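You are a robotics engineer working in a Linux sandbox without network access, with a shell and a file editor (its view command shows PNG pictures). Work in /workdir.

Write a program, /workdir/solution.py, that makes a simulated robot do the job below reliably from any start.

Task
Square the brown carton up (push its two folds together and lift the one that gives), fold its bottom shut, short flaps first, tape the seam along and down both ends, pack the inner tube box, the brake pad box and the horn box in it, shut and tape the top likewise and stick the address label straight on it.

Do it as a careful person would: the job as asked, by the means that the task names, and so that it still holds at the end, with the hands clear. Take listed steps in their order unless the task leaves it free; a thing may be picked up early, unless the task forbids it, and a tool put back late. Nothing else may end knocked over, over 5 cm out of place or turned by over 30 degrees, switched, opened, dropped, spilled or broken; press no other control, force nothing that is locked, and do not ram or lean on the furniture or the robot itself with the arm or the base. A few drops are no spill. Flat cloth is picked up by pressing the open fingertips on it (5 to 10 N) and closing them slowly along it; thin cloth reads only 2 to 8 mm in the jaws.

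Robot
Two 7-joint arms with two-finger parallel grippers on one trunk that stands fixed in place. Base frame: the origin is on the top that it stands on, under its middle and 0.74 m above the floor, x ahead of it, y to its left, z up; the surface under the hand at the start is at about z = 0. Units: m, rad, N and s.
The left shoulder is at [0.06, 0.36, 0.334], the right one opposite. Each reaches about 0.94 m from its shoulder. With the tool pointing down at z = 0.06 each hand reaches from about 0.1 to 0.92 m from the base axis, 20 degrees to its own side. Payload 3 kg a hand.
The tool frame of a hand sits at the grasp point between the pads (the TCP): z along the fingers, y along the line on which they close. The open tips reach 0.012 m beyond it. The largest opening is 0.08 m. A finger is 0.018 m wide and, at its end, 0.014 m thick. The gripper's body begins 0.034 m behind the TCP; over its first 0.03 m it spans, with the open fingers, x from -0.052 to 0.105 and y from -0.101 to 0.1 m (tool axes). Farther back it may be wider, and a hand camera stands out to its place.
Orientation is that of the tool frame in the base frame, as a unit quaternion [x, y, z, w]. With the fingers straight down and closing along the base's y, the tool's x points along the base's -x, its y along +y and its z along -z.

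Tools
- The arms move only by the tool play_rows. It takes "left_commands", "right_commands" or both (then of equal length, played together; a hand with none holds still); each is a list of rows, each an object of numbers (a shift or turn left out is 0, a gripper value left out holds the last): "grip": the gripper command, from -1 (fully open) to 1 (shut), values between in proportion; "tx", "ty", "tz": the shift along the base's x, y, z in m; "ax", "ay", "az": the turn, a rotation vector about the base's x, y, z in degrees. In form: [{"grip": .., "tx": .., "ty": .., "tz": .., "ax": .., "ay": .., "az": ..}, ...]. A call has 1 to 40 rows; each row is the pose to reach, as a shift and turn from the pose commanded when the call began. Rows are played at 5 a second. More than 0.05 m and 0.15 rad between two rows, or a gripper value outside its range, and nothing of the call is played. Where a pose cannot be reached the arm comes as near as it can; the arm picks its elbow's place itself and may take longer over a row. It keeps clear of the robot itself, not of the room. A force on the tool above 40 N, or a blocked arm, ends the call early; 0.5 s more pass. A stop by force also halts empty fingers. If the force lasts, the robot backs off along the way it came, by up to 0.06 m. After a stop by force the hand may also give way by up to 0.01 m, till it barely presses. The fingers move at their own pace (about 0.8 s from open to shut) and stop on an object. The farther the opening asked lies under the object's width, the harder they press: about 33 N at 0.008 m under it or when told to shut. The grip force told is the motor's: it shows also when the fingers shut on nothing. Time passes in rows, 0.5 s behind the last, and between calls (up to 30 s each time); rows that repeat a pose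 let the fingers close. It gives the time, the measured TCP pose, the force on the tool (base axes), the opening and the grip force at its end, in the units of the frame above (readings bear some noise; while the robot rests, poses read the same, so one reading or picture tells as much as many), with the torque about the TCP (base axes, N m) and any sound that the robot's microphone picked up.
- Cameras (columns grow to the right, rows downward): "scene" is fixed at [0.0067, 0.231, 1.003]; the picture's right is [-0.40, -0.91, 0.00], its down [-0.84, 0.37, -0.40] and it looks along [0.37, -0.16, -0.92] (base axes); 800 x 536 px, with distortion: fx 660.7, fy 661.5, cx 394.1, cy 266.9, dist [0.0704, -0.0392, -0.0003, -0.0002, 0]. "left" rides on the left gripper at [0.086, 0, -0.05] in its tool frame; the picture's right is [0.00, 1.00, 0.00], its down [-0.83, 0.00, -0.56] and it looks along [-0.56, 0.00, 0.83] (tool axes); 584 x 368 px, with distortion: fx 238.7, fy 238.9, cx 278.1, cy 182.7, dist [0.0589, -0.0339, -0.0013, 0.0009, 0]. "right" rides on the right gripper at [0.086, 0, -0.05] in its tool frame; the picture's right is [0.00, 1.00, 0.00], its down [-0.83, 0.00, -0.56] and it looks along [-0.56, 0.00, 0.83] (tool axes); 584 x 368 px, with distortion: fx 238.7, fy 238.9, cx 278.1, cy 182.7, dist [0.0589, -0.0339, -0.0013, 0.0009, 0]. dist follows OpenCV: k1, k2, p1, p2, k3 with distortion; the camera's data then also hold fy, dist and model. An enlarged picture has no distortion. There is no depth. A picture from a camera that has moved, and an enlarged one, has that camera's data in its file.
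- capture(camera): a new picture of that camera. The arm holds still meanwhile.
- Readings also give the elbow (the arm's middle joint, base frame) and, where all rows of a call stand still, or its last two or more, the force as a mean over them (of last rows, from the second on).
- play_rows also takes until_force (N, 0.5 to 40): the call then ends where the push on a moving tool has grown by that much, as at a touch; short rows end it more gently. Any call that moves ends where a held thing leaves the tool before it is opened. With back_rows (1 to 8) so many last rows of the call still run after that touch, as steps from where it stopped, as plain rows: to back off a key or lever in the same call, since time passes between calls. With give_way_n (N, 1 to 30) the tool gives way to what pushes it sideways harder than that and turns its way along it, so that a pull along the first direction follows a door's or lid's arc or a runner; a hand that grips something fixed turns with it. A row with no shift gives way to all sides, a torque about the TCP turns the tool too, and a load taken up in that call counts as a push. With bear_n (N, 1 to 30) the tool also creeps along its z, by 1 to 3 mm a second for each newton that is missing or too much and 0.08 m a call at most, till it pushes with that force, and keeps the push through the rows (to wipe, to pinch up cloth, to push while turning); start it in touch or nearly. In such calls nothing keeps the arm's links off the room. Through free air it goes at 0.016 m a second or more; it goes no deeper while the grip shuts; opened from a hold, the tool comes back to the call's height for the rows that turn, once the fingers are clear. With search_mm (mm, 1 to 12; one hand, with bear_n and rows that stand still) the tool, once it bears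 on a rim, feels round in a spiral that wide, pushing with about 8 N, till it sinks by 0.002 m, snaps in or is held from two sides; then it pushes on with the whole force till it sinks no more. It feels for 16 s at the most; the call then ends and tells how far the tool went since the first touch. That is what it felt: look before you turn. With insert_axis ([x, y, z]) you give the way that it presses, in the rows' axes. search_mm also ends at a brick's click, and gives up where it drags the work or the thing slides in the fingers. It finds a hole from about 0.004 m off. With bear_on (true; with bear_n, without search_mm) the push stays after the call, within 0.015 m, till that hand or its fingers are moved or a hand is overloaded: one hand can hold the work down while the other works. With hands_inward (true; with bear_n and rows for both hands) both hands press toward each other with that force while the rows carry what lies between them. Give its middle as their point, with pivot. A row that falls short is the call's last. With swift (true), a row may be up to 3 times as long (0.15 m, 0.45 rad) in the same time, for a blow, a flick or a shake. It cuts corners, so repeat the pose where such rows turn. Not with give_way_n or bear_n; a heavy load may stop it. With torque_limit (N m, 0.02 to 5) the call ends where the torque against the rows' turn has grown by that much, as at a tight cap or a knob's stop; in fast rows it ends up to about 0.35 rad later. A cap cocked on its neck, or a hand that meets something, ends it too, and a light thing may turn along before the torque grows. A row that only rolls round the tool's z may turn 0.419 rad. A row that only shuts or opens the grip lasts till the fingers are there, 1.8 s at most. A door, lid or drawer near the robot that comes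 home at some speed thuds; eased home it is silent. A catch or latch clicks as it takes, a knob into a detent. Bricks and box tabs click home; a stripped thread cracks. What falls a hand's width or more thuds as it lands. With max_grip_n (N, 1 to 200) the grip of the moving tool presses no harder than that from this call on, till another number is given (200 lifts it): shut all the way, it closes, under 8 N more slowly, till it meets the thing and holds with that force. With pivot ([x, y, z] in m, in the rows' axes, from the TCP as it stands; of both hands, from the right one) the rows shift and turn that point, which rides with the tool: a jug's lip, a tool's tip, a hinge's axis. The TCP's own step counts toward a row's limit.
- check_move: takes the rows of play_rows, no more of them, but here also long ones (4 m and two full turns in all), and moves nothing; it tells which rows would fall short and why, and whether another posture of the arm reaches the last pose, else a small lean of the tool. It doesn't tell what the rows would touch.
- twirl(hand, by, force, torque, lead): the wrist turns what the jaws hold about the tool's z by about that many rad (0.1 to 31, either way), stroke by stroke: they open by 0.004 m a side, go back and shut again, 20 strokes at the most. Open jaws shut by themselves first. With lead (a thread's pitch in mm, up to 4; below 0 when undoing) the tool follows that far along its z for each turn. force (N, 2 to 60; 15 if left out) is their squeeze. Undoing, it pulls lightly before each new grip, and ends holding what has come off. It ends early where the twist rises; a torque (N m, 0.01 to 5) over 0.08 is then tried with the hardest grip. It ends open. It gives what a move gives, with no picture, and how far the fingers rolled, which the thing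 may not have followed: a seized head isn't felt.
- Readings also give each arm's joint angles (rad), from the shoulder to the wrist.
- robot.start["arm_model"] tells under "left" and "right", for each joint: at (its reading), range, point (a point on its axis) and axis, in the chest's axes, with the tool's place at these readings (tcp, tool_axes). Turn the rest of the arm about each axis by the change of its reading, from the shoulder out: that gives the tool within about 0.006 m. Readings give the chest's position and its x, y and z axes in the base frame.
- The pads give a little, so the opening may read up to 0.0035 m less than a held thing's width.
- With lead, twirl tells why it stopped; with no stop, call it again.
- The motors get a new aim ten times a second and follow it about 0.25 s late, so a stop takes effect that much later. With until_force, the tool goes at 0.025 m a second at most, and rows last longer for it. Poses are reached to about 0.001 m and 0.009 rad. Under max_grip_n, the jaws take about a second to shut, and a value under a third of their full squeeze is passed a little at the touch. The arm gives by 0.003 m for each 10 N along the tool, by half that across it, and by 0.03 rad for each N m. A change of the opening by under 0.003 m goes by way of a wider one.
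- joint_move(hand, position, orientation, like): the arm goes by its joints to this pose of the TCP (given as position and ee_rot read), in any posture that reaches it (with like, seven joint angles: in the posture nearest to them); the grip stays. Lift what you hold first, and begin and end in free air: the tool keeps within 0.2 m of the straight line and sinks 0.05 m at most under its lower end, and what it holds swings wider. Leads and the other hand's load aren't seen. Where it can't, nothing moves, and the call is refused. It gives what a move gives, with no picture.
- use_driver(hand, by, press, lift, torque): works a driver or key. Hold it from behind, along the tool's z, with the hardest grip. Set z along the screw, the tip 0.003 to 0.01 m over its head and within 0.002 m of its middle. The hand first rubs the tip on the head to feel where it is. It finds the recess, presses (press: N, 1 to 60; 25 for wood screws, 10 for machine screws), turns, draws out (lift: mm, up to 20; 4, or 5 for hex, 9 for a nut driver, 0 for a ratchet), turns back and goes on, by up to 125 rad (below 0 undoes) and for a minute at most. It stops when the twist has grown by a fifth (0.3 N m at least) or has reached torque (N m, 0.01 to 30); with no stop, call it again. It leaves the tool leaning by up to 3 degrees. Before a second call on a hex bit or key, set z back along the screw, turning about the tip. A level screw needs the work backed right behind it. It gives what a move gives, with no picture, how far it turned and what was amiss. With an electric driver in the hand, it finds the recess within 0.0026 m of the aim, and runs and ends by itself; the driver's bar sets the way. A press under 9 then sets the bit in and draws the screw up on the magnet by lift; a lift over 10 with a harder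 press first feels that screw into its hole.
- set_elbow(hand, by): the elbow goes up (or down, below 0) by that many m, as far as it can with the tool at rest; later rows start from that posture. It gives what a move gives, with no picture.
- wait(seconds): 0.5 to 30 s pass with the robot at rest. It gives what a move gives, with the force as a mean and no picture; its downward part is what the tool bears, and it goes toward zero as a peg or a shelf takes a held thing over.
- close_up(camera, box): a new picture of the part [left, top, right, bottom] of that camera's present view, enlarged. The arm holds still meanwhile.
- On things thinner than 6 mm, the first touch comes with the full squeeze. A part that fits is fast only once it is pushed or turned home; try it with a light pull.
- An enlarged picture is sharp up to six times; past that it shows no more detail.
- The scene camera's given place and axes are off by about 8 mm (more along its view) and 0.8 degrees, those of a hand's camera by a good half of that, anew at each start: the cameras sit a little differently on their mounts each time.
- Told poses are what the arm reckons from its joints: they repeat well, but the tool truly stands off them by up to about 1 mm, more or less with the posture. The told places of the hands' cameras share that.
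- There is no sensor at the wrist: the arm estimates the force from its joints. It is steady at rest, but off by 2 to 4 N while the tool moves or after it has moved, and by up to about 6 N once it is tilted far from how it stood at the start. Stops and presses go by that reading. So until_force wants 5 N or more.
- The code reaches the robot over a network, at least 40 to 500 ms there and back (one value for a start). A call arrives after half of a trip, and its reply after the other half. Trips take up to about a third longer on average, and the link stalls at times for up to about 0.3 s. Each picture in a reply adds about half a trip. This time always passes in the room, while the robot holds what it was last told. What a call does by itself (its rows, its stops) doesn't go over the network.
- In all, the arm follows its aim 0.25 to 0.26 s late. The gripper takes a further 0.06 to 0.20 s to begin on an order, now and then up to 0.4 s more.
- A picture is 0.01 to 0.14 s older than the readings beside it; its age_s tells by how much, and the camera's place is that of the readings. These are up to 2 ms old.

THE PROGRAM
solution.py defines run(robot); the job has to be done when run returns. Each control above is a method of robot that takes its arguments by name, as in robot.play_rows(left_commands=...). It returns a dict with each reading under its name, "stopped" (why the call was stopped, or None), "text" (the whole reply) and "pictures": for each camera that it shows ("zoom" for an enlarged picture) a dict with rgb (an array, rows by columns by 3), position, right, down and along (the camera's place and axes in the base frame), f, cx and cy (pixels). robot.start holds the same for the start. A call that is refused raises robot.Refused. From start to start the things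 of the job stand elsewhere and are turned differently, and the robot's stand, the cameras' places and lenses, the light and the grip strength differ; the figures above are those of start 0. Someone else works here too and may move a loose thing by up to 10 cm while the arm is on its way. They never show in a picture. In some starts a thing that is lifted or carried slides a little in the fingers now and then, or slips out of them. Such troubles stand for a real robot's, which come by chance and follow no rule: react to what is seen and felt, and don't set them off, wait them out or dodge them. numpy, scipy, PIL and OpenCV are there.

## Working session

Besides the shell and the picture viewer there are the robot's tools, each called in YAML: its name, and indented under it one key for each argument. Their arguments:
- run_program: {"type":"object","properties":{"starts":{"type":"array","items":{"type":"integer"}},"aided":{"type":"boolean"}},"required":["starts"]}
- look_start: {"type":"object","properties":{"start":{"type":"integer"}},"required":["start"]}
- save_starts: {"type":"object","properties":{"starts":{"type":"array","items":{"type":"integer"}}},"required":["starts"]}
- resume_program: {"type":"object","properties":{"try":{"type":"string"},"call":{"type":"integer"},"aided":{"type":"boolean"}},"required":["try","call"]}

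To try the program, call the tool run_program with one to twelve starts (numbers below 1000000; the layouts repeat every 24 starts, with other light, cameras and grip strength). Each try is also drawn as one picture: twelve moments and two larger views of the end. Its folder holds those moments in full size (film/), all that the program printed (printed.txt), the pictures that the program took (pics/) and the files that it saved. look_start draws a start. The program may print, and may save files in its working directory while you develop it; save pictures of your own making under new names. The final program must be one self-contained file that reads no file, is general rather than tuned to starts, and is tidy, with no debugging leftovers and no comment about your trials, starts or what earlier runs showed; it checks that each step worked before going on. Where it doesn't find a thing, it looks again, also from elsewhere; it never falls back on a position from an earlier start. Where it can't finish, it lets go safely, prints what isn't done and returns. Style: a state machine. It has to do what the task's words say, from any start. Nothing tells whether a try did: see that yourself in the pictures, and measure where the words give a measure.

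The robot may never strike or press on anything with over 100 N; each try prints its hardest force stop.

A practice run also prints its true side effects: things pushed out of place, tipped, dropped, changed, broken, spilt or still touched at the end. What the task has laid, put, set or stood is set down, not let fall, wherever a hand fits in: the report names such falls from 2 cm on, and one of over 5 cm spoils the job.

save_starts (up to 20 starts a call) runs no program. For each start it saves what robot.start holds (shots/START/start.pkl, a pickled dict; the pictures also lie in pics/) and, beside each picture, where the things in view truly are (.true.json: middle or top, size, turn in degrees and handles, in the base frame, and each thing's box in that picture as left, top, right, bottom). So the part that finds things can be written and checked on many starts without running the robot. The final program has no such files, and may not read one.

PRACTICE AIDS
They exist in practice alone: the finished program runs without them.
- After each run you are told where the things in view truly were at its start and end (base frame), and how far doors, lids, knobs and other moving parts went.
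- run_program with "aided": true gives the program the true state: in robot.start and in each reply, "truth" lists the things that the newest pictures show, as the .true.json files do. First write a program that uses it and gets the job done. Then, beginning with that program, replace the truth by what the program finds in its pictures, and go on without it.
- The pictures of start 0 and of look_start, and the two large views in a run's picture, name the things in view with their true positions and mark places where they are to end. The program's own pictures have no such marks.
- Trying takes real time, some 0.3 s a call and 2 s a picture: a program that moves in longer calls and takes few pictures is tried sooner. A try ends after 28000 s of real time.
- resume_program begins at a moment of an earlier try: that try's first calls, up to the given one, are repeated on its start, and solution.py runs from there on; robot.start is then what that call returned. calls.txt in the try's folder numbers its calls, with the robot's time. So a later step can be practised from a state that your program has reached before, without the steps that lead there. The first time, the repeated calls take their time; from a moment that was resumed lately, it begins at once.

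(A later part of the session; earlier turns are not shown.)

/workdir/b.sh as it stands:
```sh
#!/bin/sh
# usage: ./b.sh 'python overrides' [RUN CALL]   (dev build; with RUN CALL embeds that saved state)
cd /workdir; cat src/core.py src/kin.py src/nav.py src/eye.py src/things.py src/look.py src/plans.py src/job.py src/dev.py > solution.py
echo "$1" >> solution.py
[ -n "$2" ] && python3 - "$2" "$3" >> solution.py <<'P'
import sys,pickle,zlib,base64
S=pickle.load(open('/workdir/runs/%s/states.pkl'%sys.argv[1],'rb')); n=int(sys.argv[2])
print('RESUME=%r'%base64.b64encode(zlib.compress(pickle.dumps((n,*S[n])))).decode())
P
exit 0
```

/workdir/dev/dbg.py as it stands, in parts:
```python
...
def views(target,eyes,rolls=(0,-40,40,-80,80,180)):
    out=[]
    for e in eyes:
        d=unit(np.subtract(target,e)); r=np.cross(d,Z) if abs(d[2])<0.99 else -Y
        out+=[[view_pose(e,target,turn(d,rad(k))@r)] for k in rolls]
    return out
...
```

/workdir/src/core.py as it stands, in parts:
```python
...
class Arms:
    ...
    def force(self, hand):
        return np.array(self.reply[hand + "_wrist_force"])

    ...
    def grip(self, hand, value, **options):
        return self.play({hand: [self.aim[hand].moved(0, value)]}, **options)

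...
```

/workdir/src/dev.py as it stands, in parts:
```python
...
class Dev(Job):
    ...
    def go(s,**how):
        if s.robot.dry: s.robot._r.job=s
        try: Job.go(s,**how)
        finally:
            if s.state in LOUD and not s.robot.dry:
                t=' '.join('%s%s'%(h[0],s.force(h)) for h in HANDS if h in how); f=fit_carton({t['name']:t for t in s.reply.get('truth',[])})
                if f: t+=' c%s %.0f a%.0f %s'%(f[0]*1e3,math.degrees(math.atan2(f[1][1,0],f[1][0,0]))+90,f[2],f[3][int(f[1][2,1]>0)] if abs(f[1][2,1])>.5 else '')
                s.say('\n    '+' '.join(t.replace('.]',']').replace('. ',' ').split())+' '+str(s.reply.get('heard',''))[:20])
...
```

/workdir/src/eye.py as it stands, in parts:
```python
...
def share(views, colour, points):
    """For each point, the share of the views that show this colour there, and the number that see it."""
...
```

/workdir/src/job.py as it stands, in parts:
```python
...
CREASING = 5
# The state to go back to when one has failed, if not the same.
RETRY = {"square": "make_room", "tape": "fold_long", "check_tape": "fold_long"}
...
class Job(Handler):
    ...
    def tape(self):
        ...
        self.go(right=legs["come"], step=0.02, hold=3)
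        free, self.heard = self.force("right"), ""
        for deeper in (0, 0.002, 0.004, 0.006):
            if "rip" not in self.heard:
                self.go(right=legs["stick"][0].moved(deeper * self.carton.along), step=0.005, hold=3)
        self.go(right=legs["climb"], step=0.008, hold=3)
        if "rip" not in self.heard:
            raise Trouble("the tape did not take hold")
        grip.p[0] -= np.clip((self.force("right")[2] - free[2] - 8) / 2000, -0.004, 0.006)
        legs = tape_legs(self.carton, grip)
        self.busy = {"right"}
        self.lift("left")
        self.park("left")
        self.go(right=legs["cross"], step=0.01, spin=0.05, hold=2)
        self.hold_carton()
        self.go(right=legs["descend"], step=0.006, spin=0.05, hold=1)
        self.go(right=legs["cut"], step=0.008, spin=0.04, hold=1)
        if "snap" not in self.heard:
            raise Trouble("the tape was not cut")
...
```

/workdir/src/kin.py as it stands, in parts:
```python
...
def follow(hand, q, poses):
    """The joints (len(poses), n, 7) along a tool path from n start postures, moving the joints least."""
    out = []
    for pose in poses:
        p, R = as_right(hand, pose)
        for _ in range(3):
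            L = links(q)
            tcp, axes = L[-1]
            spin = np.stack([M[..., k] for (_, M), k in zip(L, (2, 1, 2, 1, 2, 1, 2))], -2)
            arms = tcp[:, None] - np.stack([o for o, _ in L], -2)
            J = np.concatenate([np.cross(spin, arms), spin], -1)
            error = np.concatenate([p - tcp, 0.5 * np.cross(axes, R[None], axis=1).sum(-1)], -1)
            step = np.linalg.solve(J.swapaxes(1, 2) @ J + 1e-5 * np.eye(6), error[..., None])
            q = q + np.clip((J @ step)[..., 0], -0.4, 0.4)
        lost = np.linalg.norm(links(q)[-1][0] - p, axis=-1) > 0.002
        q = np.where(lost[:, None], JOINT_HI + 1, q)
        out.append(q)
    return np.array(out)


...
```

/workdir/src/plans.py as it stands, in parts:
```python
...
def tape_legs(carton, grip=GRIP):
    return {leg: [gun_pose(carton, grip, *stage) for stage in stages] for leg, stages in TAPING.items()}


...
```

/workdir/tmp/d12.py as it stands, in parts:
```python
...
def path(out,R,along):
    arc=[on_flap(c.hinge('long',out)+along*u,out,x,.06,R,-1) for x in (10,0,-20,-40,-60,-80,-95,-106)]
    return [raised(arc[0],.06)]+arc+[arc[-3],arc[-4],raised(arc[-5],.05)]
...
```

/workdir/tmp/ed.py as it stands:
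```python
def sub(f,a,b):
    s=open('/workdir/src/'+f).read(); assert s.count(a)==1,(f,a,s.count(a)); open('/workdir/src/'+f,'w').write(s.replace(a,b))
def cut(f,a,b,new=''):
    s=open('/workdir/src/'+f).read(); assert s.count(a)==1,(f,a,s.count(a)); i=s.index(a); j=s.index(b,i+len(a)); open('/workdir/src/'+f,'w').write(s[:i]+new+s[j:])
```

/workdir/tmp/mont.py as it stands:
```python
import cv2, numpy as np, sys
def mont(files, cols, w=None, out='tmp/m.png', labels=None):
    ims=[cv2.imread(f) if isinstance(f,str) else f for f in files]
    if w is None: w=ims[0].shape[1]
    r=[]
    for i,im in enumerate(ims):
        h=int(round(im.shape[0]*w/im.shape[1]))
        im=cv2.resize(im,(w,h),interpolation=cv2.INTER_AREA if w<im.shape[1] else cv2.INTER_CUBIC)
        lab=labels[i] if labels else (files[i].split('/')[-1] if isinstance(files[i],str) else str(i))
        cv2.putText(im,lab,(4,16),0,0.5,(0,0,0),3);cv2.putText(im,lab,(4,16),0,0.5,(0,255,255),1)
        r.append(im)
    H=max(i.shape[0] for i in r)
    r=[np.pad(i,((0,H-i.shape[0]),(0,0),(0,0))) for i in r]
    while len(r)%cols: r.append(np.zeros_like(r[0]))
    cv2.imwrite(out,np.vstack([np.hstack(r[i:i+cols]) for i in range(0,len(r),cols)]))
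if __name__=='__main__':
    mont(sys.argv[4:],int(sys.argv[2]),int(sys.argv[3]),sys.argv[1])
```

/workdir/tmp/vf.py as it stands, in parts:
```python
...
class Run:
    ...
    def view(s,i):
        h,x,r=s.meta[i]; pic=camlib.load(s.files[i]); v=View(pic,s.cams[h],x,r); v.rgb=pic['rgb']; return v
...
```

```bash
cd /workdir; sed -n '250,282p' runs/048_start12/calls.txt | tr '\n' ';'; python3 tmp/mont.py tmp/a.png 2 800 runs/048_start12/film/06_565s.png runs/048_start12/film/07_597s.png runs/048_start12/film/08_629s.png runs/048_start12/film/09_663s.png; python3 tmp/lr.py 047_start12 200 250 275 right,left | cut -c1-220
```

```text
250 545.8 s play_rows;251 547.5 s play_rows;252 550.7 s joint_move;253 553.5 s joint_move;254 556.6 s joint_move;255 558.1 s joint_move;256 559.4 s wait;257 559.6 s capture;258 562.5 s play_rows;259 565.1 s play_rows;260 566.6 s play_rows;261 571.3 s play_rows;262 573.1 s play_rows;263 576.4 s joint_move;264 578.3 s joint_move;265 580.8 s joint_move;266 582.9 s joint_move;267 585.7 s joint_move;268 594.4 s play_rows;269 597.3 s joint_move;270 598.3 s play_rows;271 599.8 s play_rows;272 601.1 s play_rows;273 607.0 s play_rows;274 610.5 s play_rows;275 613.0 s play_rows;276 616.2 s joint_move;277 617.6 s joint_move;278 620.2 s joint_move;279 621.4 s play_rows;280 623.2 s play_rows;281 624.7 s play_rows;282 626.0 s play_rows;250 play_ r[ 328 -509 61] z[-19 -10 -98] F[ 1 1 -4] w21.9 l[273 -58 199] z[ 51 27 -82] F[-1 2 14] w80.0 C[275 4 131] 1.2 [90 90 90 90]
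251 play_ r[ 368 -509 131] z[-18 -9 -98] F[ 1 0 -5] w21.9 l[273 -58 199] z[ 51 27 -82] F[-1 2 14] w80.0 C[275 4 131] 1.2 [90 90 90 90]
252 joint r[ 344 -610 389] z[-23 -29 -93] F[ 0 1 -4] w21.9 l[273 -58 199] z[ 51 27 -82] F[-1 2 14] w80.0 C[275 4 131] 1.2 [90 90 90 90]
253 joint r[ 463 -207 802] z[ 46 37 -81] F[-0 -1 -4] w21.9 l[273 -58 199] z[ 51 27 -82] F[-1 2 14] w80.0 C[275 4 131] 1.1 [90 90 90 90]
254 joint r[306 331 462] z[-86 43 -28] F[-0 4 -5] w21.9 l[273 -58 199] z[ 51 27 -82] F[-1 2 14] w80.0 C[275 4 131] 0.9 [90 90 90 90]
255 joint r[275 216 428] z[-98 1 20] F[-0 6 -5] w21.9 l[273 -58 199] z[ 51 27 -82] F[-2 2 14] w80.0 C[274 4 131] 1.1 [90 90 90 90]
256 wait r[275 216 429] z[-98 1 21] F[-1 6 -5] w21.9 l[273 -58 199] z[ 51 27 -82] F[-2 2 14] w80.0 C[274 4 131] 1.1 [90 90 90 90]
258 play_ r[274 205 319] z[-99 1 17] F[ 0 6 -5] w21.9 l[273 -58 199] z[ 51 27 -82] F[-2 2 14] w80.0 C[274 4 131] 1.1 [90 90 90 90]
259 play_ r[275 180 319] z[-98 1 17] F[ 0 8 -6] w21.9 l[273 -58 199] z[ 51 27 -82] F[-1 2 14] w80.0 C[274 4 131] 1.1 [90 90 90 90]
260 play_ r[275 178 319] z[-98 1 17] F[ 1 10 -6] w21.9 l[273 -58 199] z[ 51 27 -82] F[-1 1 14] w80.0 C[274 4 131] 1.1 [90 90 90 90] rip
261 play_ r[274 125 383] z[-98 -0 17] F[-1 7 10] w21.9 l[273 -58 199] z[ 51 27 -82] F[-2 1 13] w80.0 C[274 4 131] 1.1 [90 90 90 90] rip
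262 play_ r[274 125 383] z[-98 -0 17] F[-1 7 10] w21.9 l[274 -56 285] z[ 51 27 -82] F[-2 -1 0] w80.0 C[274 4 131] 1.1 [90 90 90 90]
263 joint r[274 125 383] z[-98 -0 17] F[-2 6 9] w21.9 l[153 -47 431] z[-17 26 -95] F[-0 -1 -0] w80.0 C[274 4 131] 1.1 [90 90 90 90]
264 joint r[274 125 383] z[-98 -0 17] F[-2 5 9] w21.9 l[ 15 -139 633] z[-39 -10 -91] F[-1 -1 -1] w80.0 C[274 4 131] 1.1 [90 90 90 90]
265 joint r[274 125 383] z[-98 -0 17] F[-2 4 9] w21.9 l[640 14 822] z[ 75 -59 -30] F[-2 -0 -0] w80.0 C[274 4 131] 1.1 [90 90 90 90] rip
266 joint r[274 125 383] z[-98 -0 17] F[-2 6 8] w21.9 l[592 105 669] z[ 64 -7 -77] F[-2 -1 0] w80.0 C[274 4 131] 1.1 [90 90 90 90]
267 joint r[274 125 383] z[-98 -0 17] F[-1 6 9] w21.9 l[485 549 416] z[ 0 0 -100] F[-0 -0 0] w80.0 C[274 4 131] 1.1 [90 90 90 90]
268 play_ r[ 276 -214 350] z[-98 -13 12] F[-2 6 0] w21.9 l[485 549 415] z[ 0 0 -100] F[-1 -1 -0] w80.0 C[274 4 131] 1.1 [90 90 90 90] rip, rip, rip, rip, rip
269 joint r[ 276 -214 350] z[-98 -13 12] F[-1 6 0] w21.9 l[274 64 267] z[ -0 -0 -100] F[-2 -2 1] w80.0 C[274 3 131] 1.1 [90 90 90 90]
270 play_ r[ 276 -214 350] z[-98 -13 12] F[-1 6 0] w21.9 l[274 64 267] z[ -0 -0 -100] F[-2 -2 0] w80.0 C[274 3 131] 1.1 [90 90 90 90]
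271 play_ r[ 276 -214 350] z[-98 -13 12] F[-0 6 0] w21.9 l[274 64 207] z[ 0 0 -100] F[-1 -0 1] w80.0 C[274 3 131] 1.1 [90 90 90 90]
272 play_ r[ 276 -214 350] z[-98 -13 12] F[-1 6 1] w21.9 l[274 64 196] z[ 0 0 -100] F[-2 3 7] w79.8 C[275 3 131] 1.0 [90 90 90 90]
273 play_ r[ 277 -276 249] z[-98 -16 8] F[-1 0 -5] w21.9 l[274 64 196] z[ 1 0 -100] F[-2 3 7] w79.8 C[275 3 131] 1.1 [90 90 90 90] rip, rip
274 play_ r[ 277 -206 307] z[-98 -9 15] F[-0 2 -5] w22.0 l[274 64 196] z[ 1 0 -100] F[-2 3 7] w79.8 C[275 4 131] 1.0 [90 90 90 90] snap
275 play_ r[ 277 -254 392] z[-98 -10 14] F[-0 5 -5] w22.0 l[274 64 273] z[ 0 0 -100] F[-1 -2 -0] w80.0 C[274 6 132] 1.3 [90 90 90 90]
```

View /workdir/tmp/a.png

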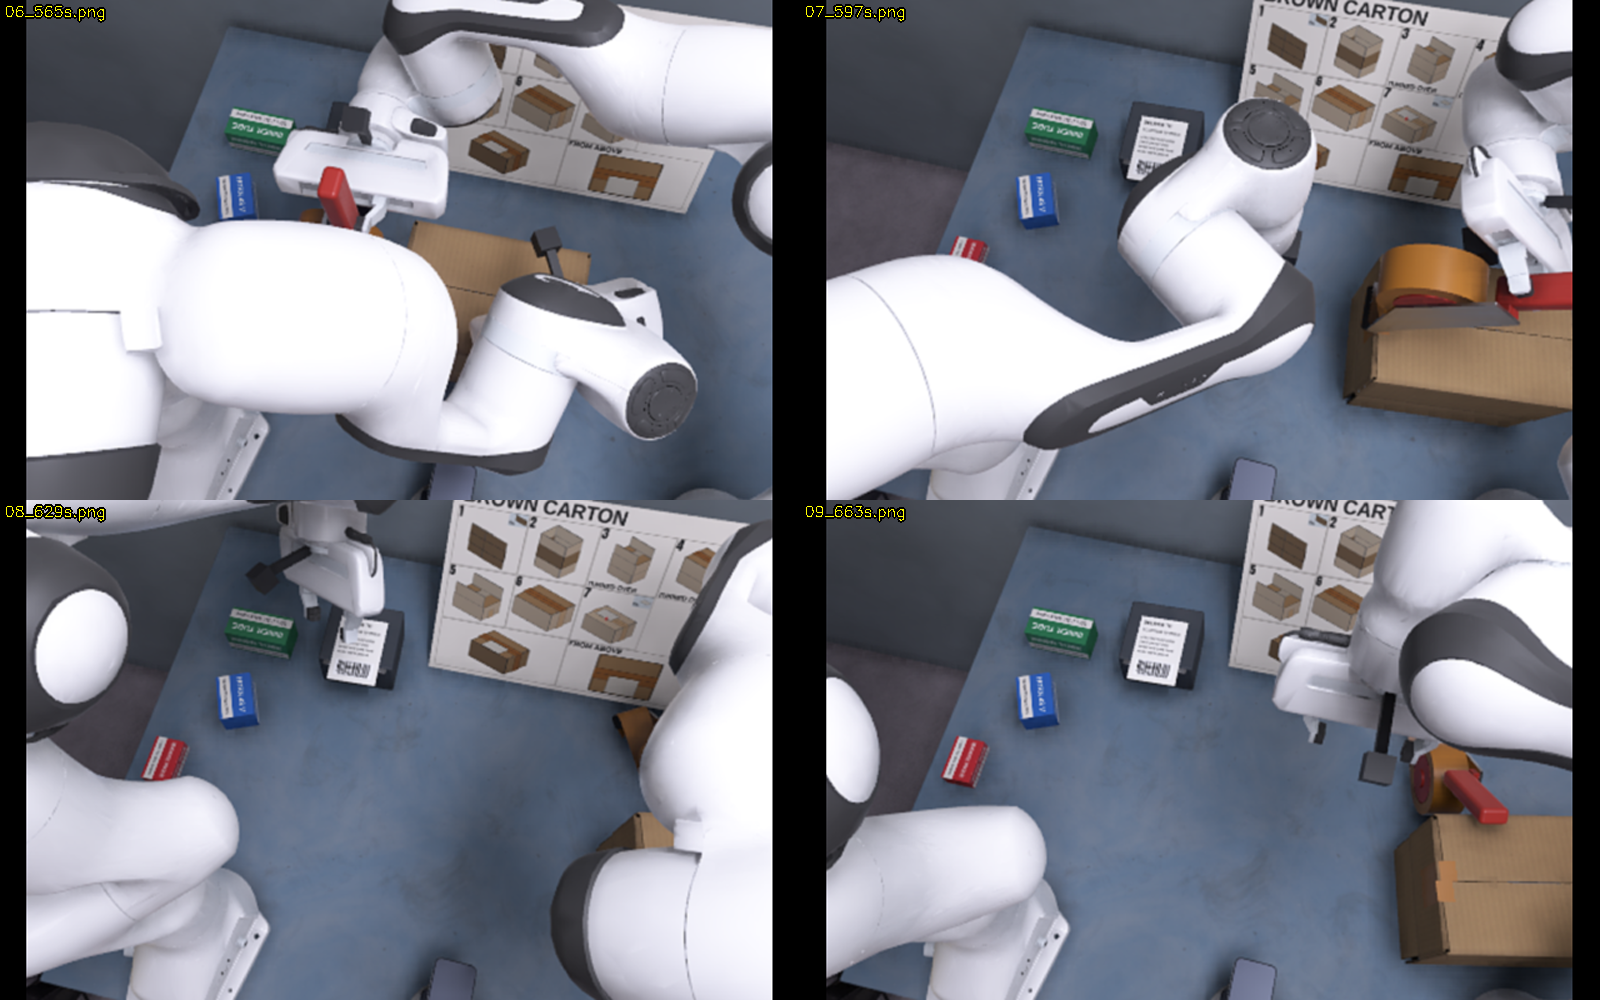

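```bash
cd /workdir; python3 - <<'E'
import sys; sys.path.insert(0,'tmp')
from ed import *
sub('job.py','''        grip.p[0] -= np.clip((self.force("right")[2] - free[2] - 8) / 2000, -0.004, 0.006)
        legs = tape_legs(self.carton, grip)
''','''        for _ in range(3):
            excess = self.force("right")[2] - free[2] - ROLLER_PRESS
            if abs(excess) > 4:
                grip.p[0] -= excess / 4500
                legs = tape_legs(self.carton, grip)
                self.go(right=legs["climb"][-1], hold=3)
''')
sub('job.py','''# The state to go back to''','''# The roller's press, which alone keeps the carton from following the tape while the left hand changes its hold.
ROLLER_PRESS = 16
# The state to go back to''')
E
./b.sh 'ONCE=True;LOUD=("tape",)'
```

```text
(no output)
```

run_program:
  starts: [12,3,21]
  aided: true

```text
start 12: the program ran to its end; ended at 137 s after 68 calls; force stops 0; side effects: none; picture: runs/049_start12/film.png
truly, at the start (base frame, m): brown carton middle [0.371, 0.019, 0.002], turned -94.0 degrees; inner tube box middle [0.284, 0.276, 0.025], turned 4.0 degrees; brown carton inside top [0.327, 0.022, 0.084], turned -94.0 degrees; brake pad box middle [0.227, 0.378, 0.015], turned -121.0 degrees; horn box middle [0.392, 0.42, 0.023], turned -157.0 degrees; address label middle [0.499, 0.243, 0.075], turned -87.0 degrees; carton leaflet middle [0.634, -0.075, 0.133], turned -89.0 degrees; brown carton front top flap middle [0.462, 0.014, 0.002], turned to 0.0 degrees (shut 90.0, open 0.0); brown carton left top flap middle [0.461, 0.049, 0.008], turned to 0.0 degrees (shut 90.0, open 0.0); brown carton back top flap middle [0.452, -0.146, 0.011], turned to 0.0 degrees (shut 90.0, open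 0.0); brown carton left wall middle [0.373, 0.054, 0.008], turned to 2.0 degrees (shut 90.0, open 0.0); brown carton back wall middle [0.361, -0.14, 0.011], turned to 178.0 degrees (shut 90.0, open 0.0); label feeder middle [0.525, 0.244, 0.038], turned -87.0 degrees; brown carton left bottom flap middle [0.286, 0.06, 0.008], turned to 0.0 degrees (shut 90.0, open 0.0); brown carton front bottom flap middle [0.28, 0.025, 0.002], turned to 0.0 degrees (shut 90.0, open 0.0); brown carton back bottom flap middle [0.27, -0.134, 0.011], turned to 0.0 degrees (shut 90.0, open 0.0)
truly, at the end (base frame, m): brown carton middle [0.371, 0.019, 0.002], turned -94.0 degrees; inner tube box middle [0.259, 0.347, 0.025], turned 4.0 degrees; brown carton inside top [0.327, 0.022, 0.084], turned -94.0 degrees; brake pad box middle [0.267, 0.499, 0.015], turned -180.0 degrees; horn box middle [0.392, 0.42, 0.023], turned -157.0 degrees; address label middle [0.499, 0.243, 0.075], turned -87.0 degrees; label feeder middle [0.525, 0.244, 0.038], turned -87.0 degrees; brown carton left bottom flap middle [0.286, 0.06, 0.008], turned to 0.0 degrees (shut 90.0, open 0.0); brown carton left wall middle [0.373, 0.054, 0.008], turned to 2.0 degrees (shut 90.0, open 0.0); brown carton front bottom flap middle [0.28, 0.025, 0.002], turned to 0.0 degrees (shut 90.0, open 0.0); brown carton left top flap middle [0.461, 0.049, 0.008], turned to 0.0 degrees (shut 90.0, open 0.0); brown carton front top flap middle [0.462, 0.014, 0.002], turned to 0.0 degrees (shut 90.0, open 0.0); brown carton back bottom flap middle [0.27, -0.134, 0.011], turned to 0.0 degrees (shut 90.0, open 0.0); brown carton back wall middle [0.361, -0.14, 0.011], turned to 178.0 degrees (shut 90.0, open 0.0); red tape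 gun middle [0.328, -0.4, 0.029], turned 28.0 degrees; brown carton back top flap middle [0.452, -0.146, 0.011], turned to 0.0 degrees (shut 90.0, open 0.0)
truly, parts that move: brown carton front top flap turns from 90 (shut) to 0 (open) degrees: 0 at the start, 0 to 0 on the way, 0 at the end; brown carton left top flap turns from 90 (shut) to 0 (open) degrees: 0 at the start, 0 to 0 on the way, 0 at the end; brown carton back top flap turns from 90 (shut) to 0 (open) degrees: 0 at the start, 0 to 0 on the way, 0 at the end; brown carton left wall turns from 90 (shut) to 0 (open) degrees: 2 at the start, 2 to 2 on the way, 2 at the end; brown carton back wall turns from 90 (shut) to 0 (open) degrees: 178 at the start, 178 to 178 on the way, 178 at the end; brown carton left bottom flap turns from 90 (shut) to 0 (open) degrees: 0 at the start, 0 to 0 on the way, 0 at the end; brown carton front bottom flap turns from 90 (shut) to 0 (open) degrees: 0 at the start, 0 to 0 on the way, 0 at the end; brown carton back bottom flap turns from 90 (shut) to 0 (open) degrees: 0 at the start, 0 to 0 on the way, 0 at the end
0 survey: ends[-64.  56.]
30 make_room: brake err(1.1,1.4,-1) m0.81 [#7 15] l-brak w45.8 put[27. 50.]
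55 make_room: inner err(4.8,1.2,-1) m0.91 [#3 15]
make_room: the inner tube box has moved
CRASH RuntimeError('no recovery')

start 3: the program ran to its end; ended at 51 s after 30 calls; force stops 0; side effects: none; picture: runs/049_start3/film.png
truly, at the start (base frame, m): brown carton middle [0.301, 0.057, 0.002], turned -88.0 degrees; inner tube box middle [0.275, 0.291, 0.025], turned 77.0 degrees; brown carton inside top [0.256, 0.055, 0.084], turned -88.0 degrees; brake pad box middle [0.27, 0.434, 0.015], turned 58.0 degrees; horn box middle [0.419, 0.413, 0.023], turned -41.0 degrees; address label middle [0.463, 0.234, 0.075], turned -89.0 degrees; carton leaflet middle [0.609, -0.172, 0.133], turned -89.0 degrees; brown carton front top flap middle [0.392, 0.06, 0.002], turned to 0.0 degrees (shut 90.0, open 0.0); brown carton back top flap middle [0.398, -0.099, 0.011], turned to 0.0 degrees (shut 90.0, open 0.0); brown carton left top flap middle [0.387, 0.095, 0.008], turned to 0.0 degrees (shut 90.0, open 0.0); label feeder middle [0.489, 0.235, 0.038], turned -89.0 degrees; brown carton back wall middle [0.307, -0.103, 0.011], turned to 178.0 degrees (shut 90.0, open 0.0); brown carton left wall middle [0.299, 0.092, 0.008], turned to 2.0 degrees (shut 90.0, open 0.0)
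truly, at the end (base frame, m): inner tube box middle [0.275, 0.291, 0.025], turned 77.0 degrees; brown carton inside top [0.256, 0.055, 0.084], turned -88.0 degrees; brake pad box middle [0.27, 0.434, 0.015], turned 58.0 degrees; horn box middle [0.419, 0.413, 0.023], turned -41.0 degrees; address label middle [0.463, 0.234, 0.075], turned -89.0 degrees; brown carton left wall middle [0.299, 0.092, 0.008], turned to 2.0 degrees (shut 90.0, open 0.0); brown carton left bottom flap middle [0.212, 0.089, 0.008], turned to 0.0 degrees (shut 90.0, open 0.0); brown carton front bottom flap middle [0.209, 0.053, 0.002], turned to 0.0 degrees (shut 90.0, open 0.0); brown carton left top flap middle [0.387, 0.095, 0.008], turned to 0.0 degrees (shut 90.0, open 0.0); brown carton front top flap middle [0.392, 0.06, 0.002], turned to 0.0 degrees (shut 90.0, open 0.0); brown carton back wall middle [0.307, -0.103, 0.011], turned to 178.0 degrees (shut 90.0, open 0.0); brown carton back bottom flap middle [0.215, -0.106, 0.011], turned to 0.0 degrees (shut 90.0, open 0.0); brown carton back top flap middle [0.398, -0.099, 0.011], turned to 0.0 degrees (shut 90.0, open 0.0); brown carton right wall middle [0.308, -0.138, 0.005], turned to 2.0 degrees (shut 90.0, open 0.0); brown carton right top flap middle [0.395, -0.135, 0.005], turned to -0.0 degrees (shut 90.0, open 0.0); label feeder middle [0.489, 0.235, 0.038], turned -89.0 degrees
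truly, parts that move: brown carton front top flap turns from 90 (shut) to 0 (open) degrees: 0 at the start, 0 to 0 on the way, 0 at the end; brown carton back top flap turns from 90 (shut) to 0 (open) degrees: 0 at the start, 0 to 0 on the way, 0 at the end; brown carton left top flap turns from 90 (shut) to 0 (open) degrees: 0 at the start, 0 to 0 on the way, 0 at the end; brown carton back wall turns from 90 (shut) to 0 (open) degrees: 178 at the start, 178 to 178 on the way, 178 at the end; brown carton left wall turns from 90 (shut) to 0 (open) degrees: 2 at the start, 2 to 2 on the way, 2 at the end; brown carton right top flap turns from 90 (shut) to 0 (open) degrees: -0 at the start, -0 to -0 on the way, -0 at the end; brown carton right wall turns from 90 (shut) to 0 (open) degrees: 2 at the start, 2 to 2 on the way, 2 at the end; brown carton right bottom flap turns from 90 (shut) to 0 (open) degrees: -0 at the start, -0 to -0 on the way, -0 at the end
0 survey: ends[-44.  55.]
30 make_room:
make_room: there is no room to square the carton up
CRASH RuntimeError('no recovery')

start 21: the program ran to its end; ended at 49 s after 30 calls; force stops 0; side effects: none; picture: runs/049_start21/film.png
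truly, at the start (base frame, m): brown carton middle [0.276, 0.071, 0.002], turned -79.0 degrees; inner tube box middle [0.312, 0.42, 0.025], turned -114.0 degrees; brown carton inside top [0.232, 0.062, 0.084], turned -79.0 degrees; brake pad box middle [0.035, 0.227, 0.015], turned 60.0 degrees; horn box middle [0.287, 0.26, 0.023], turned 36.0 degrees; address label middle [0.487, 0.271, 0.075], turned -123.0 degrees; carton leaflet middle [0.625, -0.071, 0.133], turned -89.0 degrees; label feeder middle [0.508, 0.257, 0.038], turned -123.0 degrees; red tape gun middle [0.335, -0.399, 0.029], turned 14.0 degrees
truly, at the end (base frame, m): inner tube box middle [0.312, 0.42, 0.025], turned -114.0 degrees; brown carton inside top [0.232, 0.062, 0.084], turned -79.0 degrees; brake pad box middle [0.035, 0.227, 0.015], turned 60.0 degrees; horn box middle [0.287, 0.26, 0.023], turned 36.0 degrees; address label middle [0.487, 0.271, 0.075], turned -123.0 degrees; brown carton left wall middle [0.269, 0.105, 0.008], turned to 2.0 degrees (shut 90.0, open 0.0); brown carton left top flap middle [0.355, 0.122, 0.008], turned to 0.0 degrees (shut 90.0, open 0.0); brown carton front top flap middle [0.366, 0.088, 0.002], turned to 0.0 degrees (shut 90.0, open 0.0); brown carton left bottom flap middle [0.183, 0.088, 0.008], turned to 0.0 degrees (shut 90.0, open 0.0); brown carton front bottom flap middle [0.186, 0.053, 0.002], turned to 0.0 degrees (shut 90.0, open 0.0); brown carton back wall middle [0.307, -0.086, 0.011], turned to 178.0 degrees (shut 90.0, open 0.0); brown carton back top flap middle [0.396, -0.069, 0.011], turned to 0.0 degrees (shut 90.0, open 0.0); brown carton back bottom flap middle [0.217, -0.104, 0.011], turned to 0.0 degrees (shut 90.0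, open 0.0); brown carton right wall middle [0.313, -0.121, 0.005], turned to 2.0 degrees (shut 90.0, open 0.0); brown carton right top flap middle [0.399, -0.104, 0.005], turned to -0.0 degrees (shut 90.0, open 0.0); red tape gun middle [0.335, -0.399, 0.029], turned 14.0 degrees
truly, parts that move: brown carton right wall turns from 90 (shut) to 0 (open) degrees: 2 at the start, 2 to 2 on the way, 2 at the end; brown carton right top flap turns from 90 (shut) to 0 (open) degrees: -0 at the start, -0 to -0 on the way, -0 at the end; brown carton right bottom flap turns from 90 (shut) to 0 (open) degrees: -0 at the start, -0 to -0 on the way, -0 at the end; brown carton back wall turns from 90 (shut) to 0 (open) degrees: 178 at the start, 178 to 178 on the way, 178 at the end; brown carton back bottom flap turns from 90 (shut) to 0 (open) degrees: 0 at the start, 0 to 0 on the way, 0 at the end; brown carton back top flap turns from 90 (shut) to 0 (open) degrees: 0 at the start, 0 to 0 on the way, 0 at the end; brown carton front top flap turns from 90 (shut) to 0 (open) degrees: 0 at the start, 0 to 0 on the way, 0 at the end; brown carton front bottom flap turns from 90 (shut) to 0 (open) degrees: 0 at the start, 0 to 0 on the way, 0 at the end
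0 survey: ends[-47.  56.]
30 make_room:
make_room: there is no room to square the carton up
CRASH RuntimeError('no recovery')
```

```bash
cd /workdir; cat tmp/vf.py; cat src/eye.py
```

```text
# offline replay of recorded finds
import sys; sys.path.insert(0,'/workdir'); sys.path.insert(0,'/workdir/tmp')
import camlib, pickle, glob, os
for f in ('core','kin','nav','eye','things','look','plans','job','dev'): exec(compile(open('/workdir/src/%s.py'%f).read(),f,'exec'))
np.set_printoptions(precision=0,suppress=True,linewidth=200)
exec('def draw'+open('/workdir/tmp/vt.py').read().split('def draw')[1])
class Run:
    def __init__(s,d):
        d=glob.glob('/workdir/runs/%s*'%d)[0]; s.meta,s.finds,cams=pickle.load(open(d+'/views.pkl','rb')); s.cams=thaw(cams)
        s.files=[f for f in sorted(glob.glob(d+'/pics/*.png'),key=lambda f:int(os.path.basename(f).split('_')[0])) if '/000_' not in f and 'scene' not in f]
        s.files=s.files[len(s.files)-len(s.meta):]
    def view(s,i):
        h,x,r=s.meta[i]; pic=camlib.load(s.files[i]); v=View(pic,s.cams[h],x,r); v.rgb=pic['rgb']; return v
    def each(s,name=None):
        for state,n,g,o,i,j,T,c in s.finds:
            if name in (None,n): yield state,n,thaw(g),[thaw(k) for k in o],[s.view(k) for k in range(i,j)],{k:t for k,t in T.items() if t.get('n',0)>=c-8}


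def ramp(value, low, high):
    return np.clip((value - low) / (high - low), 0, 1)


class Camera:
    """What has been learnt of a hand's camera: how it sits off its told place, and the table's colour in it."""

    def __init__(self):
        self.mount = np.zeros(6)
        self.table = None


class View:
    """A picture, its camera's place, and how far off the robot's own parts block it."""

    def __init__(self, picture, camera, centres, radii):
        self.camera = camera
        self.p = np.array(picture["position"], float)
        self.R = np.column_stack([picture[k] for k in ("right", "down", "along")])
        self.focal = vec(picture["f"], picture.get("fy", picture["f"]))
        self.middle = vec(picture["cx"], picture["cy"])
        self.dist = picture.get("dist", np.zeros(5))
        red, green, blue = np.log(cv2.GaussianBlur(np.float32(picture["rgb"]), (0, 0), 0.6) + 4).transpose(2, 0, 1)
        self.tone = np.stack([red - green, blue - green, green], -1)
        self.maps = {}
        rows, columns = np.mgrid[0:green.shape[0]:4, 0:green.shape[1]:4]
        rays = np.stack([(columns - self.middle[0]) / self.focal[0], (rows - self.middle[1]) / self.focal[1],
                         np.ones(rows.shape)], -1)
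        centres = (centres - self.p) @ self.R
        along = rays / np.linalg.norm(rays, axis=-1, keepdims=True) @ centres.T
        hit = (along > 0) & ((centres ** 2).sum(1) - along ** 2 < radii ** 2)
        self.clear = np.where(hit, centres[:, 2], 9.0).min(-1)

    def project(self, points, change=0):
        """Pixels and depths of points in the base frame."""
        mount = self.camera.mount + change
        q = (points - self.p) @ self.R - mount[3:]
        q = q - np.cross(mount[:3], q)
        depth = q[..., 2]
        x, y = (np.clip(q[..., k] / np.maximum(depth, 0.01), -1.5, 1.5) for k in (0, 1))
        k1, k2, p1, p2, k3 = self.dist
        r2 = x * x + y * y
        gain = 1 + k1 * r2 + k2 * r2 ** 2 + k3 * r2 ** 3
        bent = np.stack([x * gain + 2 * p1 * x * y + p2 * (r2 + 2 * x * x),
                         y * gain + p1 * (r2 + 2 * y * y) + 2 * p2 * x * y], -1)
        return bent * self.focal + self.middle, np.where(r2 < 2.2, depth, -1.0)

    def sees(self, pixels, depth):
        size = np.array(self.tone.shape[1::-1])
        inside = ((pixels > 3) & (pixels < size - 4)).all(-1) & (depth > 0.02)
        cell = np.clip(pixels / 4 + 0.5, 0, np.array(self.clear.shape[::-1]) - 1).astype(int)
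        return inside & (depth < self.clear[cell[..., 1], cell[..., 0]])

    def colour(self, name):
        """How surely each pixel has this colour, judged against the table's."""
        if name not in self.maps:
            u, v, light = (self.tone - self.camera.table).transpose(2, 0, 1)
            warm, off = 0.63 * u - 0.78 * v, 0.78 * u + 0.63 * v
            self.maps[name] = np.float32({
                "warmth": lambda: warm,
                "brown": lambda: ramp(warm, 0.28, 0.42) * ramp(abs(off), 0.24, 0.14),
                "white": lambda: ramp(warm, 0.06, 0.16) * ramp(warm, 0.42, 0.32) * ramp(abs(off), 0.2, 0.1)
                * ramp(light, -0.2, 0.1),
                "red": lambda: ramp(off, 0.15, 0.4),
                "green": lambda: ramp(off, -0.15, -0.35) * ramp(v, 0.0, -0.15) * ramp(u, 0.05, -0.1),
                "blue": lambda: ramp(warm, -0.12, -0.35) * ramp(v, 0.05, 0.2),
                "not table": lambda: np.maximum(ramp(np.hypot(u, v), 0.1, 0.26), ramp(light, 0.35, 0.55)),
            }[name]())
        return self.maps[name]

    def read(self, image, pixels):
        return np.stack([map_coordinates(layer, [pixels[..., 1], pixels[..., 0]], order=1, mode="nearest")
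                         for layer in np.atleast_3d(image).transpose(2, 0, 1)], -1).reshape(
            pixels.shape[:-1] + image.shape[2:])


def learn_table(views):
    """Find the table's colour in one camera's views: the commonest among the bluer ones in front of the robot."""
    floor = np.stack(np.meshgrid(np.arange(0.15, 0.5, 0.01), np.arange(-0.3, 0.45, 0.01), 0), -1).reshape(-1, 3)
    tones = []
    for view in views:
        pixels, depth = view.project(floor)
        tones.append(view.read(view.tone, pixels[view.sees(pixels, depth)]))
    tones = np.concatenate(tones)
    table = tones[np.argsort(tones[:, 0] - tones[:, 1])[len(tones) // 5]]
    for _ in range(5):
        table = np.median(tones[np.linalg.norm(tones[:, :2] - table[:2], axis=1) < 0.08], 0)
    views[0].camera.table = table


def share(views, colour, points):
    """For each point, the share of the views that show this colour there, and the number that see it."""
    total, count = 0.0, 0
    for view in views:
        pixels, depth = view.project(points)
        seen = view.sees(pixels, depth)
        total, count = total + seen * view.read(view.colour(colour), pixels), count + seen
    return total / np.maximum(count, 1), count


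def cuboid(low, high):
    return np.array(list(itertools.product(*zip(low, high))), float)


class Thing:
    """A thing on the table, as convex parts in its own axes; colour tells it from others, edge from what is behind it."""

    slack = vec(0.05, 0.05, 0.5)
    beside = ()
    solids = {}
    match = 0.0

    def __init__(self, parts, colour, edge=None, p=(0, 0, 0), R=np.eye(3)):
        self.parts, self.colour, self.edge = parts, colour, edge or colour
        self.p, self.R = np.array(p, float), np.array(R, float)

    @property
    def yaw(self):
        return math.atan2(self.R[1, 0], self.R[0, 0])

    def at(self, *local):
        return self.p + self.R @ vec(*local)

    def placed(self, p, R):
        new = copy.copy(self)
        new.p, new.R = np.array(p, float), np.array(R, float)
        return new

    def varied(self, change):
        return self.placed(self.p + vec(*change[:2], 0), turn(Z, change[2]) @ self.R)

    def corners(self):
        return self.p + np.concatenate(self.parts) @ self.R.T

    def points(self):
        """Points along the edges and diagonals of its parts."""
        a, b = np.array([pair for part in self.parts for pair in itertools.combinations(part, 2)]).swapaxes(0, 1)
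        return self.p + np.concatenate([a + t * (b - a) for t in np.linspace(0, 1, 6)]) @ self.R.T

    def block(self):
        local = np.concatenate(self.parts)
        return Block(self.at(*(local.min(0) + local.max(0)) / 2), self.R, np.ptp(local, axis=0))

    def blocks(self, name):
        """The blocks that stand for it in planning."""
        return {key: Block(self.at(*b.p), self.R @ b.R, b.size) for key, b in self.solids.items()} or {name: self.block()}


def search(views, thing, reach, turns, avoid=(), cell=0.006):
    """The thing, shifted by up to reach (x, y) and turned by one of turns to where its colour fills it best."""
    inner = np.array([0.45 * (a + b) + 0.1 * part.mean(0) for part in thing.parts
                      for a, b in itertools.combinations_with_replacement(part, 2)])
    inner = np.unique(np.round(inner / 0.008), axis=0) * 0.008
    signs = [1] * len(inner) + [-1] * len(thing.beside)
    inner = np.array([*inner, *thing.beside]) @ thing.R.T
    steps = np.round(np.array(reach) / cell).astype(int)
    rim = int(np.linalg.norm(inner[:, :2], axis=1).max() / cell) + 2
    xs, ys = (thing.p[k] + cell * np.arange(-steps[k] - rim, steps[k] + rim + 1) for k in (0, 1))
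    heights, level = np.unique(np.round((thing.p[2] + inner[:, 2]) / 0.015) * 0.015, return_inverse=True)
    grid = np.stack(np.meshgrid(heights, xs, ys, indexing="ij"), -1)[..., [1, 2, 0]]
    filled, count = share(views, thing.colour, grid)
    if thing.edge != thing.colour:
        filled = 0.6 * filled + 0.4 * share(views, thing.edge, grid)[0]
    filled = (filled * count + 0.3) / (count + 1)
    for block in avoid:
        filled[block.distance(grid) < 0] = 0
    best = (-math.inf, None)
    for angle in turns:
        cells = np.round(inner @ turn(Z, rad(angle)).T / cell).astype(int) + rim
        score = sum(sign * filled[k, i:i + 2 * steps[0] + 1, j:j + 2 * steps[1] + 1]
                    for sign, k, (i, j, _) in zip(signs, level, cells))
        if score.max() > best[0]:
            shift = cell * (np.unravel_index(score.argmax(), score.shape) - steps)
            best = (score.max(), np.pad([*shift, rad(angle)], (0, len(thing.slack) - 3)))
    return thing.varied(best[1])


def cover(views, thing):
    """How many cells of the views the thing covers that have its colour, less those that do not."""
    total = 0.0
    for view in views:
        pixels, depth = view.project(thing.corners())
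        mask = np.zeros(view.clear.shape, np.uint8)
        for part in np.split(pixels, np.cumsum([len(part) for part in thing.parts])[:-1]):
            cv2.fillConvexPoly(mask, cv2.convexHull(np.int32(4 * part)), 1, shift=4)
        total += ((2 * view.colour(thing.colour)[::4, ::4] - 1) * mask)[view.clear > depth.mean()].sum()
    return total


def outline(view, thing):
    """Points on the thing's outline in a view: the two corners that each lies between, how far along, its normal."""
    pixels, depth = view.project(thing.corners())
    hulls, first = [], 0
    for part in thing.parts:
        own = slice(first, first + len(part))
        if depth[own].min() > 0.02:
            a = first + cv2.convexHull(np.float32(pixels[own]), returnPoints=False)[:, 0]
            side = pixels[np.roll(a, -1)] - pixels[a]
            length = np.linalg.norm(side, axis=1) + 1e-9
            hulls.append((a, np.roll(a, -1), side[:, ::-1] * (1, -1) / length[:, None], length))
        first += len(part)
    if not hulls:
        return np.zeros(0, int), np.zeros(0, int), np.zeros((0, 1)), np.zeros((0, 2))
    a, b, normal, length = map(np.concatenate, zip(*hulls))
    count = np.round(length / 5).astype(int)
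    t = np.concatenate([(np.arange(n) + 0.5) / max(n, 1) for n in count])[:, None]
    a, b, normal = (np.repeat(v, count, 0) for v in (a, b, normal))
    outside = pixels[a] + t * (pixels[b] - pixels[a]) + 0.3 * normal
    keep = np.all([(outside @ n.T - (pixels[c] * n).sum(1)).max(1) > 0 for c, _, n, _ in hulls], 0)
    return a[keep], b[keep], t[keep], normal[keep]


def edges(view, colour, pixels, normal, span):
    """How far out along each normal the colour ends, and how clearly."""
    s = np.arange(-span - 3, span + 3.1, 0.5)
    profile = view.read(view.colour(colour), pixels[:, None] + s[:, None] * normal[:, None])
    summed = np.cumsum(profile, 1)
    inner, outer = (summed[:, 6:-6] - summed[:, :-12]) / 6, (summed[:, 12:] - summed[:, 6:-6]) / 6
    k = ((inner - outer) * (1 - 0.3 * (s[6:-6] / span) ** 2)).argmax(1)
    row = np.arange(len(k))
    drop = np.maximum(-np.diff(profile, axis=1), 0)[row[:, None], k[:, None] + np.arange(3, 10)]
    return s[k + 3] + 0.25 + 0.5 * (drop @ np.arange(7)) / (drop.sum(1) + 1e-6), (inner - outer)[row, k]


def fit(views, things, cameras=(), spans=(12, 8, 5, 3, 2, 2)):
    """Fit the things' outlines to the views, and with them the mounts of these cameras.

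    Each thing comes back with its match: the share of its visible outline that lies on an edge.
    """
    slack = np.concatenate([np.append(t.slack, 0.7) for t in things] + [[0.008] * 3 + [0.005] * 3] * len(cameras))
    starts = np.cumsum([0] + [len(t.slack) + 1 for t in things] + [6] * len(cameras))
    state = np.zeros(len(slack))
    state[starts[len(things)]:] = np.ravel([c.mount for c in cameras])
    for span in spans:
        H, g = np.diag(slack ** -2.0), -state / slack ** 2
        found = []
        for thing, i, j in zip(things, starts, starts[1:]):
            now = thing.varied(state[i:j - 1])
            corners = np.array([now.corners()] + [thing.varied(state[i:j - 1] + d).corners()
                                                  for d in np.diag(1e-3 * thing.slack)])
            hits = shown = 0
            for view in views:
                a, b, t, normal = outline(view, now)
                points = corners[:, a] + t * (corners[:, b] - corners[:, a])
                pixels, depth = view.project(points)
                seen = view.sees(pixels[0] + 3 * normal, depth[0]) & view.sees(pixels[0], depth[0])
                if not seen.any():
                    continue
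                points, pixels, normal = points[0, seen], pixels[:, seen], normal[seen]
                offset, clear = edges(view, thing.edge, pixels[0], normal, span)
                offset -= state[j - 1]
                J = np.zeros((len(offset), len(state)))
                J[:, i:j - 1] = ((pixels[1:] - pixels[0]) * normal).sum(-1).T / (1e-3 * thing.slack)
                J[:, j - 1] = 1
                if view.camera in cameras:
                    k = starts[len(things) + cameras.index(view.camera)]
                    J[:, k:k + 6] = np.array([((view.project(points, d)[0] - pixels[0]) * normal).sum(-1)
                                              for d in 1e-5 * np.eye(6)]).T / 1e-5
                weight = ramp(clear, 0.25, 0.6) / (1 + (offset / (0.35 * span)) ** 2) / (0.5 * span) ** 2
                H, g = H + (J.T * weight) @ J, g + (J.T * weight) @ offset
                hits, shown = hits + np.sum((clear > 0.35) & (abs(offset) < 1.5)), shown + len(offset)
            found.append(hits / (shown + 10))
        state = state + np.linalg.solve(H, g)
        for camera, k in zip(cameras, starts[len(things):]):
            camera.mount = state[k:k + 6]
    out = [thing.varied(state[i:j - 1]) for thing, i, j in zip(things, starts, starts[1:])]
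    for thing, match in zip(out, found):
        thing.match = match
    return out
```

```bash
cd /workdir; cat > tmp/t1.py <<'E'
from vf import *
for d in ('049_start3','049_start21','049_start12'):
    r=Run(d); views=[r.view(i) for i in range(8)]
    ys=np.arange(-.9,.9,.01); xs=np.arange(.1,.55,.01)
    g=np.stack(np.meshgrid(xs,ys,0),-1)[:,:,0]
    taken,count=share(views,'not table',g)
    print(d,' '.join('%d:%.1f'%(round(100*y),b) for y,b,in zip(ys,((taken<.3)&(count>0))[:,5:40].mean(1)) if -.72<y<-.4))
    im=np.dstack([taken*255,taken*255,(count==0)*255+taken*(count>0)*255]).astype(np.uint8).transpose(1,0,2)[::-1,::-1]
    cv2.imwrite('/workdir/tmp/e%s.png'%d[9:],cv2.resize(im[...,::-1],None,fx=5,fy=5,interpolation=0))
    cv2.imwrite('/workdir/tmp/f%s.png'%d[9:],views[0].rgb[...,::-1])
E
cd tmp; python3 t1.py; cd ..; python3 tmp/mont.py tmp/a.png 2 600 tmp/e3.png tmp/f3.png tmp/e21.png tmp/f21.png
```

```text
049_start3 -72:0.0 -71:0.0 -70:0.0 -69:0.0 -68:0.0 -67:0.0 -66:0.0 -65:0.0 -64:0.0 -63:1.0 -62:1.0 -61:1.0 -60:1.0 -59:1.0 -58:1.0 -57:1.0 -56:1.0 -55:1.0 -54:1.0 -53:1.0 -52:1.0 -51:1.0 -50:1.0 -49:1.0 -48:1.0 -47:1.0 -46:0.9 -45:0.5 -44:0.3 -43:0.2 -42:0.1 -41:0.2
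049_start21 -72:0.0 -71:0.0 -70:0.0 -69:0.0 -68:0.0 -67:0.0 -66:0.0 -65:0.0 -64:0.7 -63:1.0 -62:1.0 -61:1.0 -60:1.0 -59:1.0 -58:1.0 -57:1.0 -56:1.0 -55:1.0 -54:1.0 -53:1.0 -52:1.0 -51:1.0 -50:0.9 -49:0.7 -48:0.4 -47:0.2 -46:0.2 -45:0.1 -44:0.2 -43:0.3 -42:0.4 -41:0.4
049_start12 -72:0.0 -71:0.0 -70:0.0 -69:0.0 -68:0.0 -67:0.0 -66:0.0 -65:0.0 -64:1.0 -63:1.0 -62:1.0 -61:1.0 -60:1.0 -59:1.0 -58:1.0 -57:1.0 -56:1.0 -55:1.0 -54:1.0 -53:0.9 -52:0.8 -51:0.7 -50:0.7 -49:0.6 -48:0.4 -47:0.4 -46:0.5 -45:0.5 -44:0.5 -43:0.5 -42:0.5 -41:0.4
```

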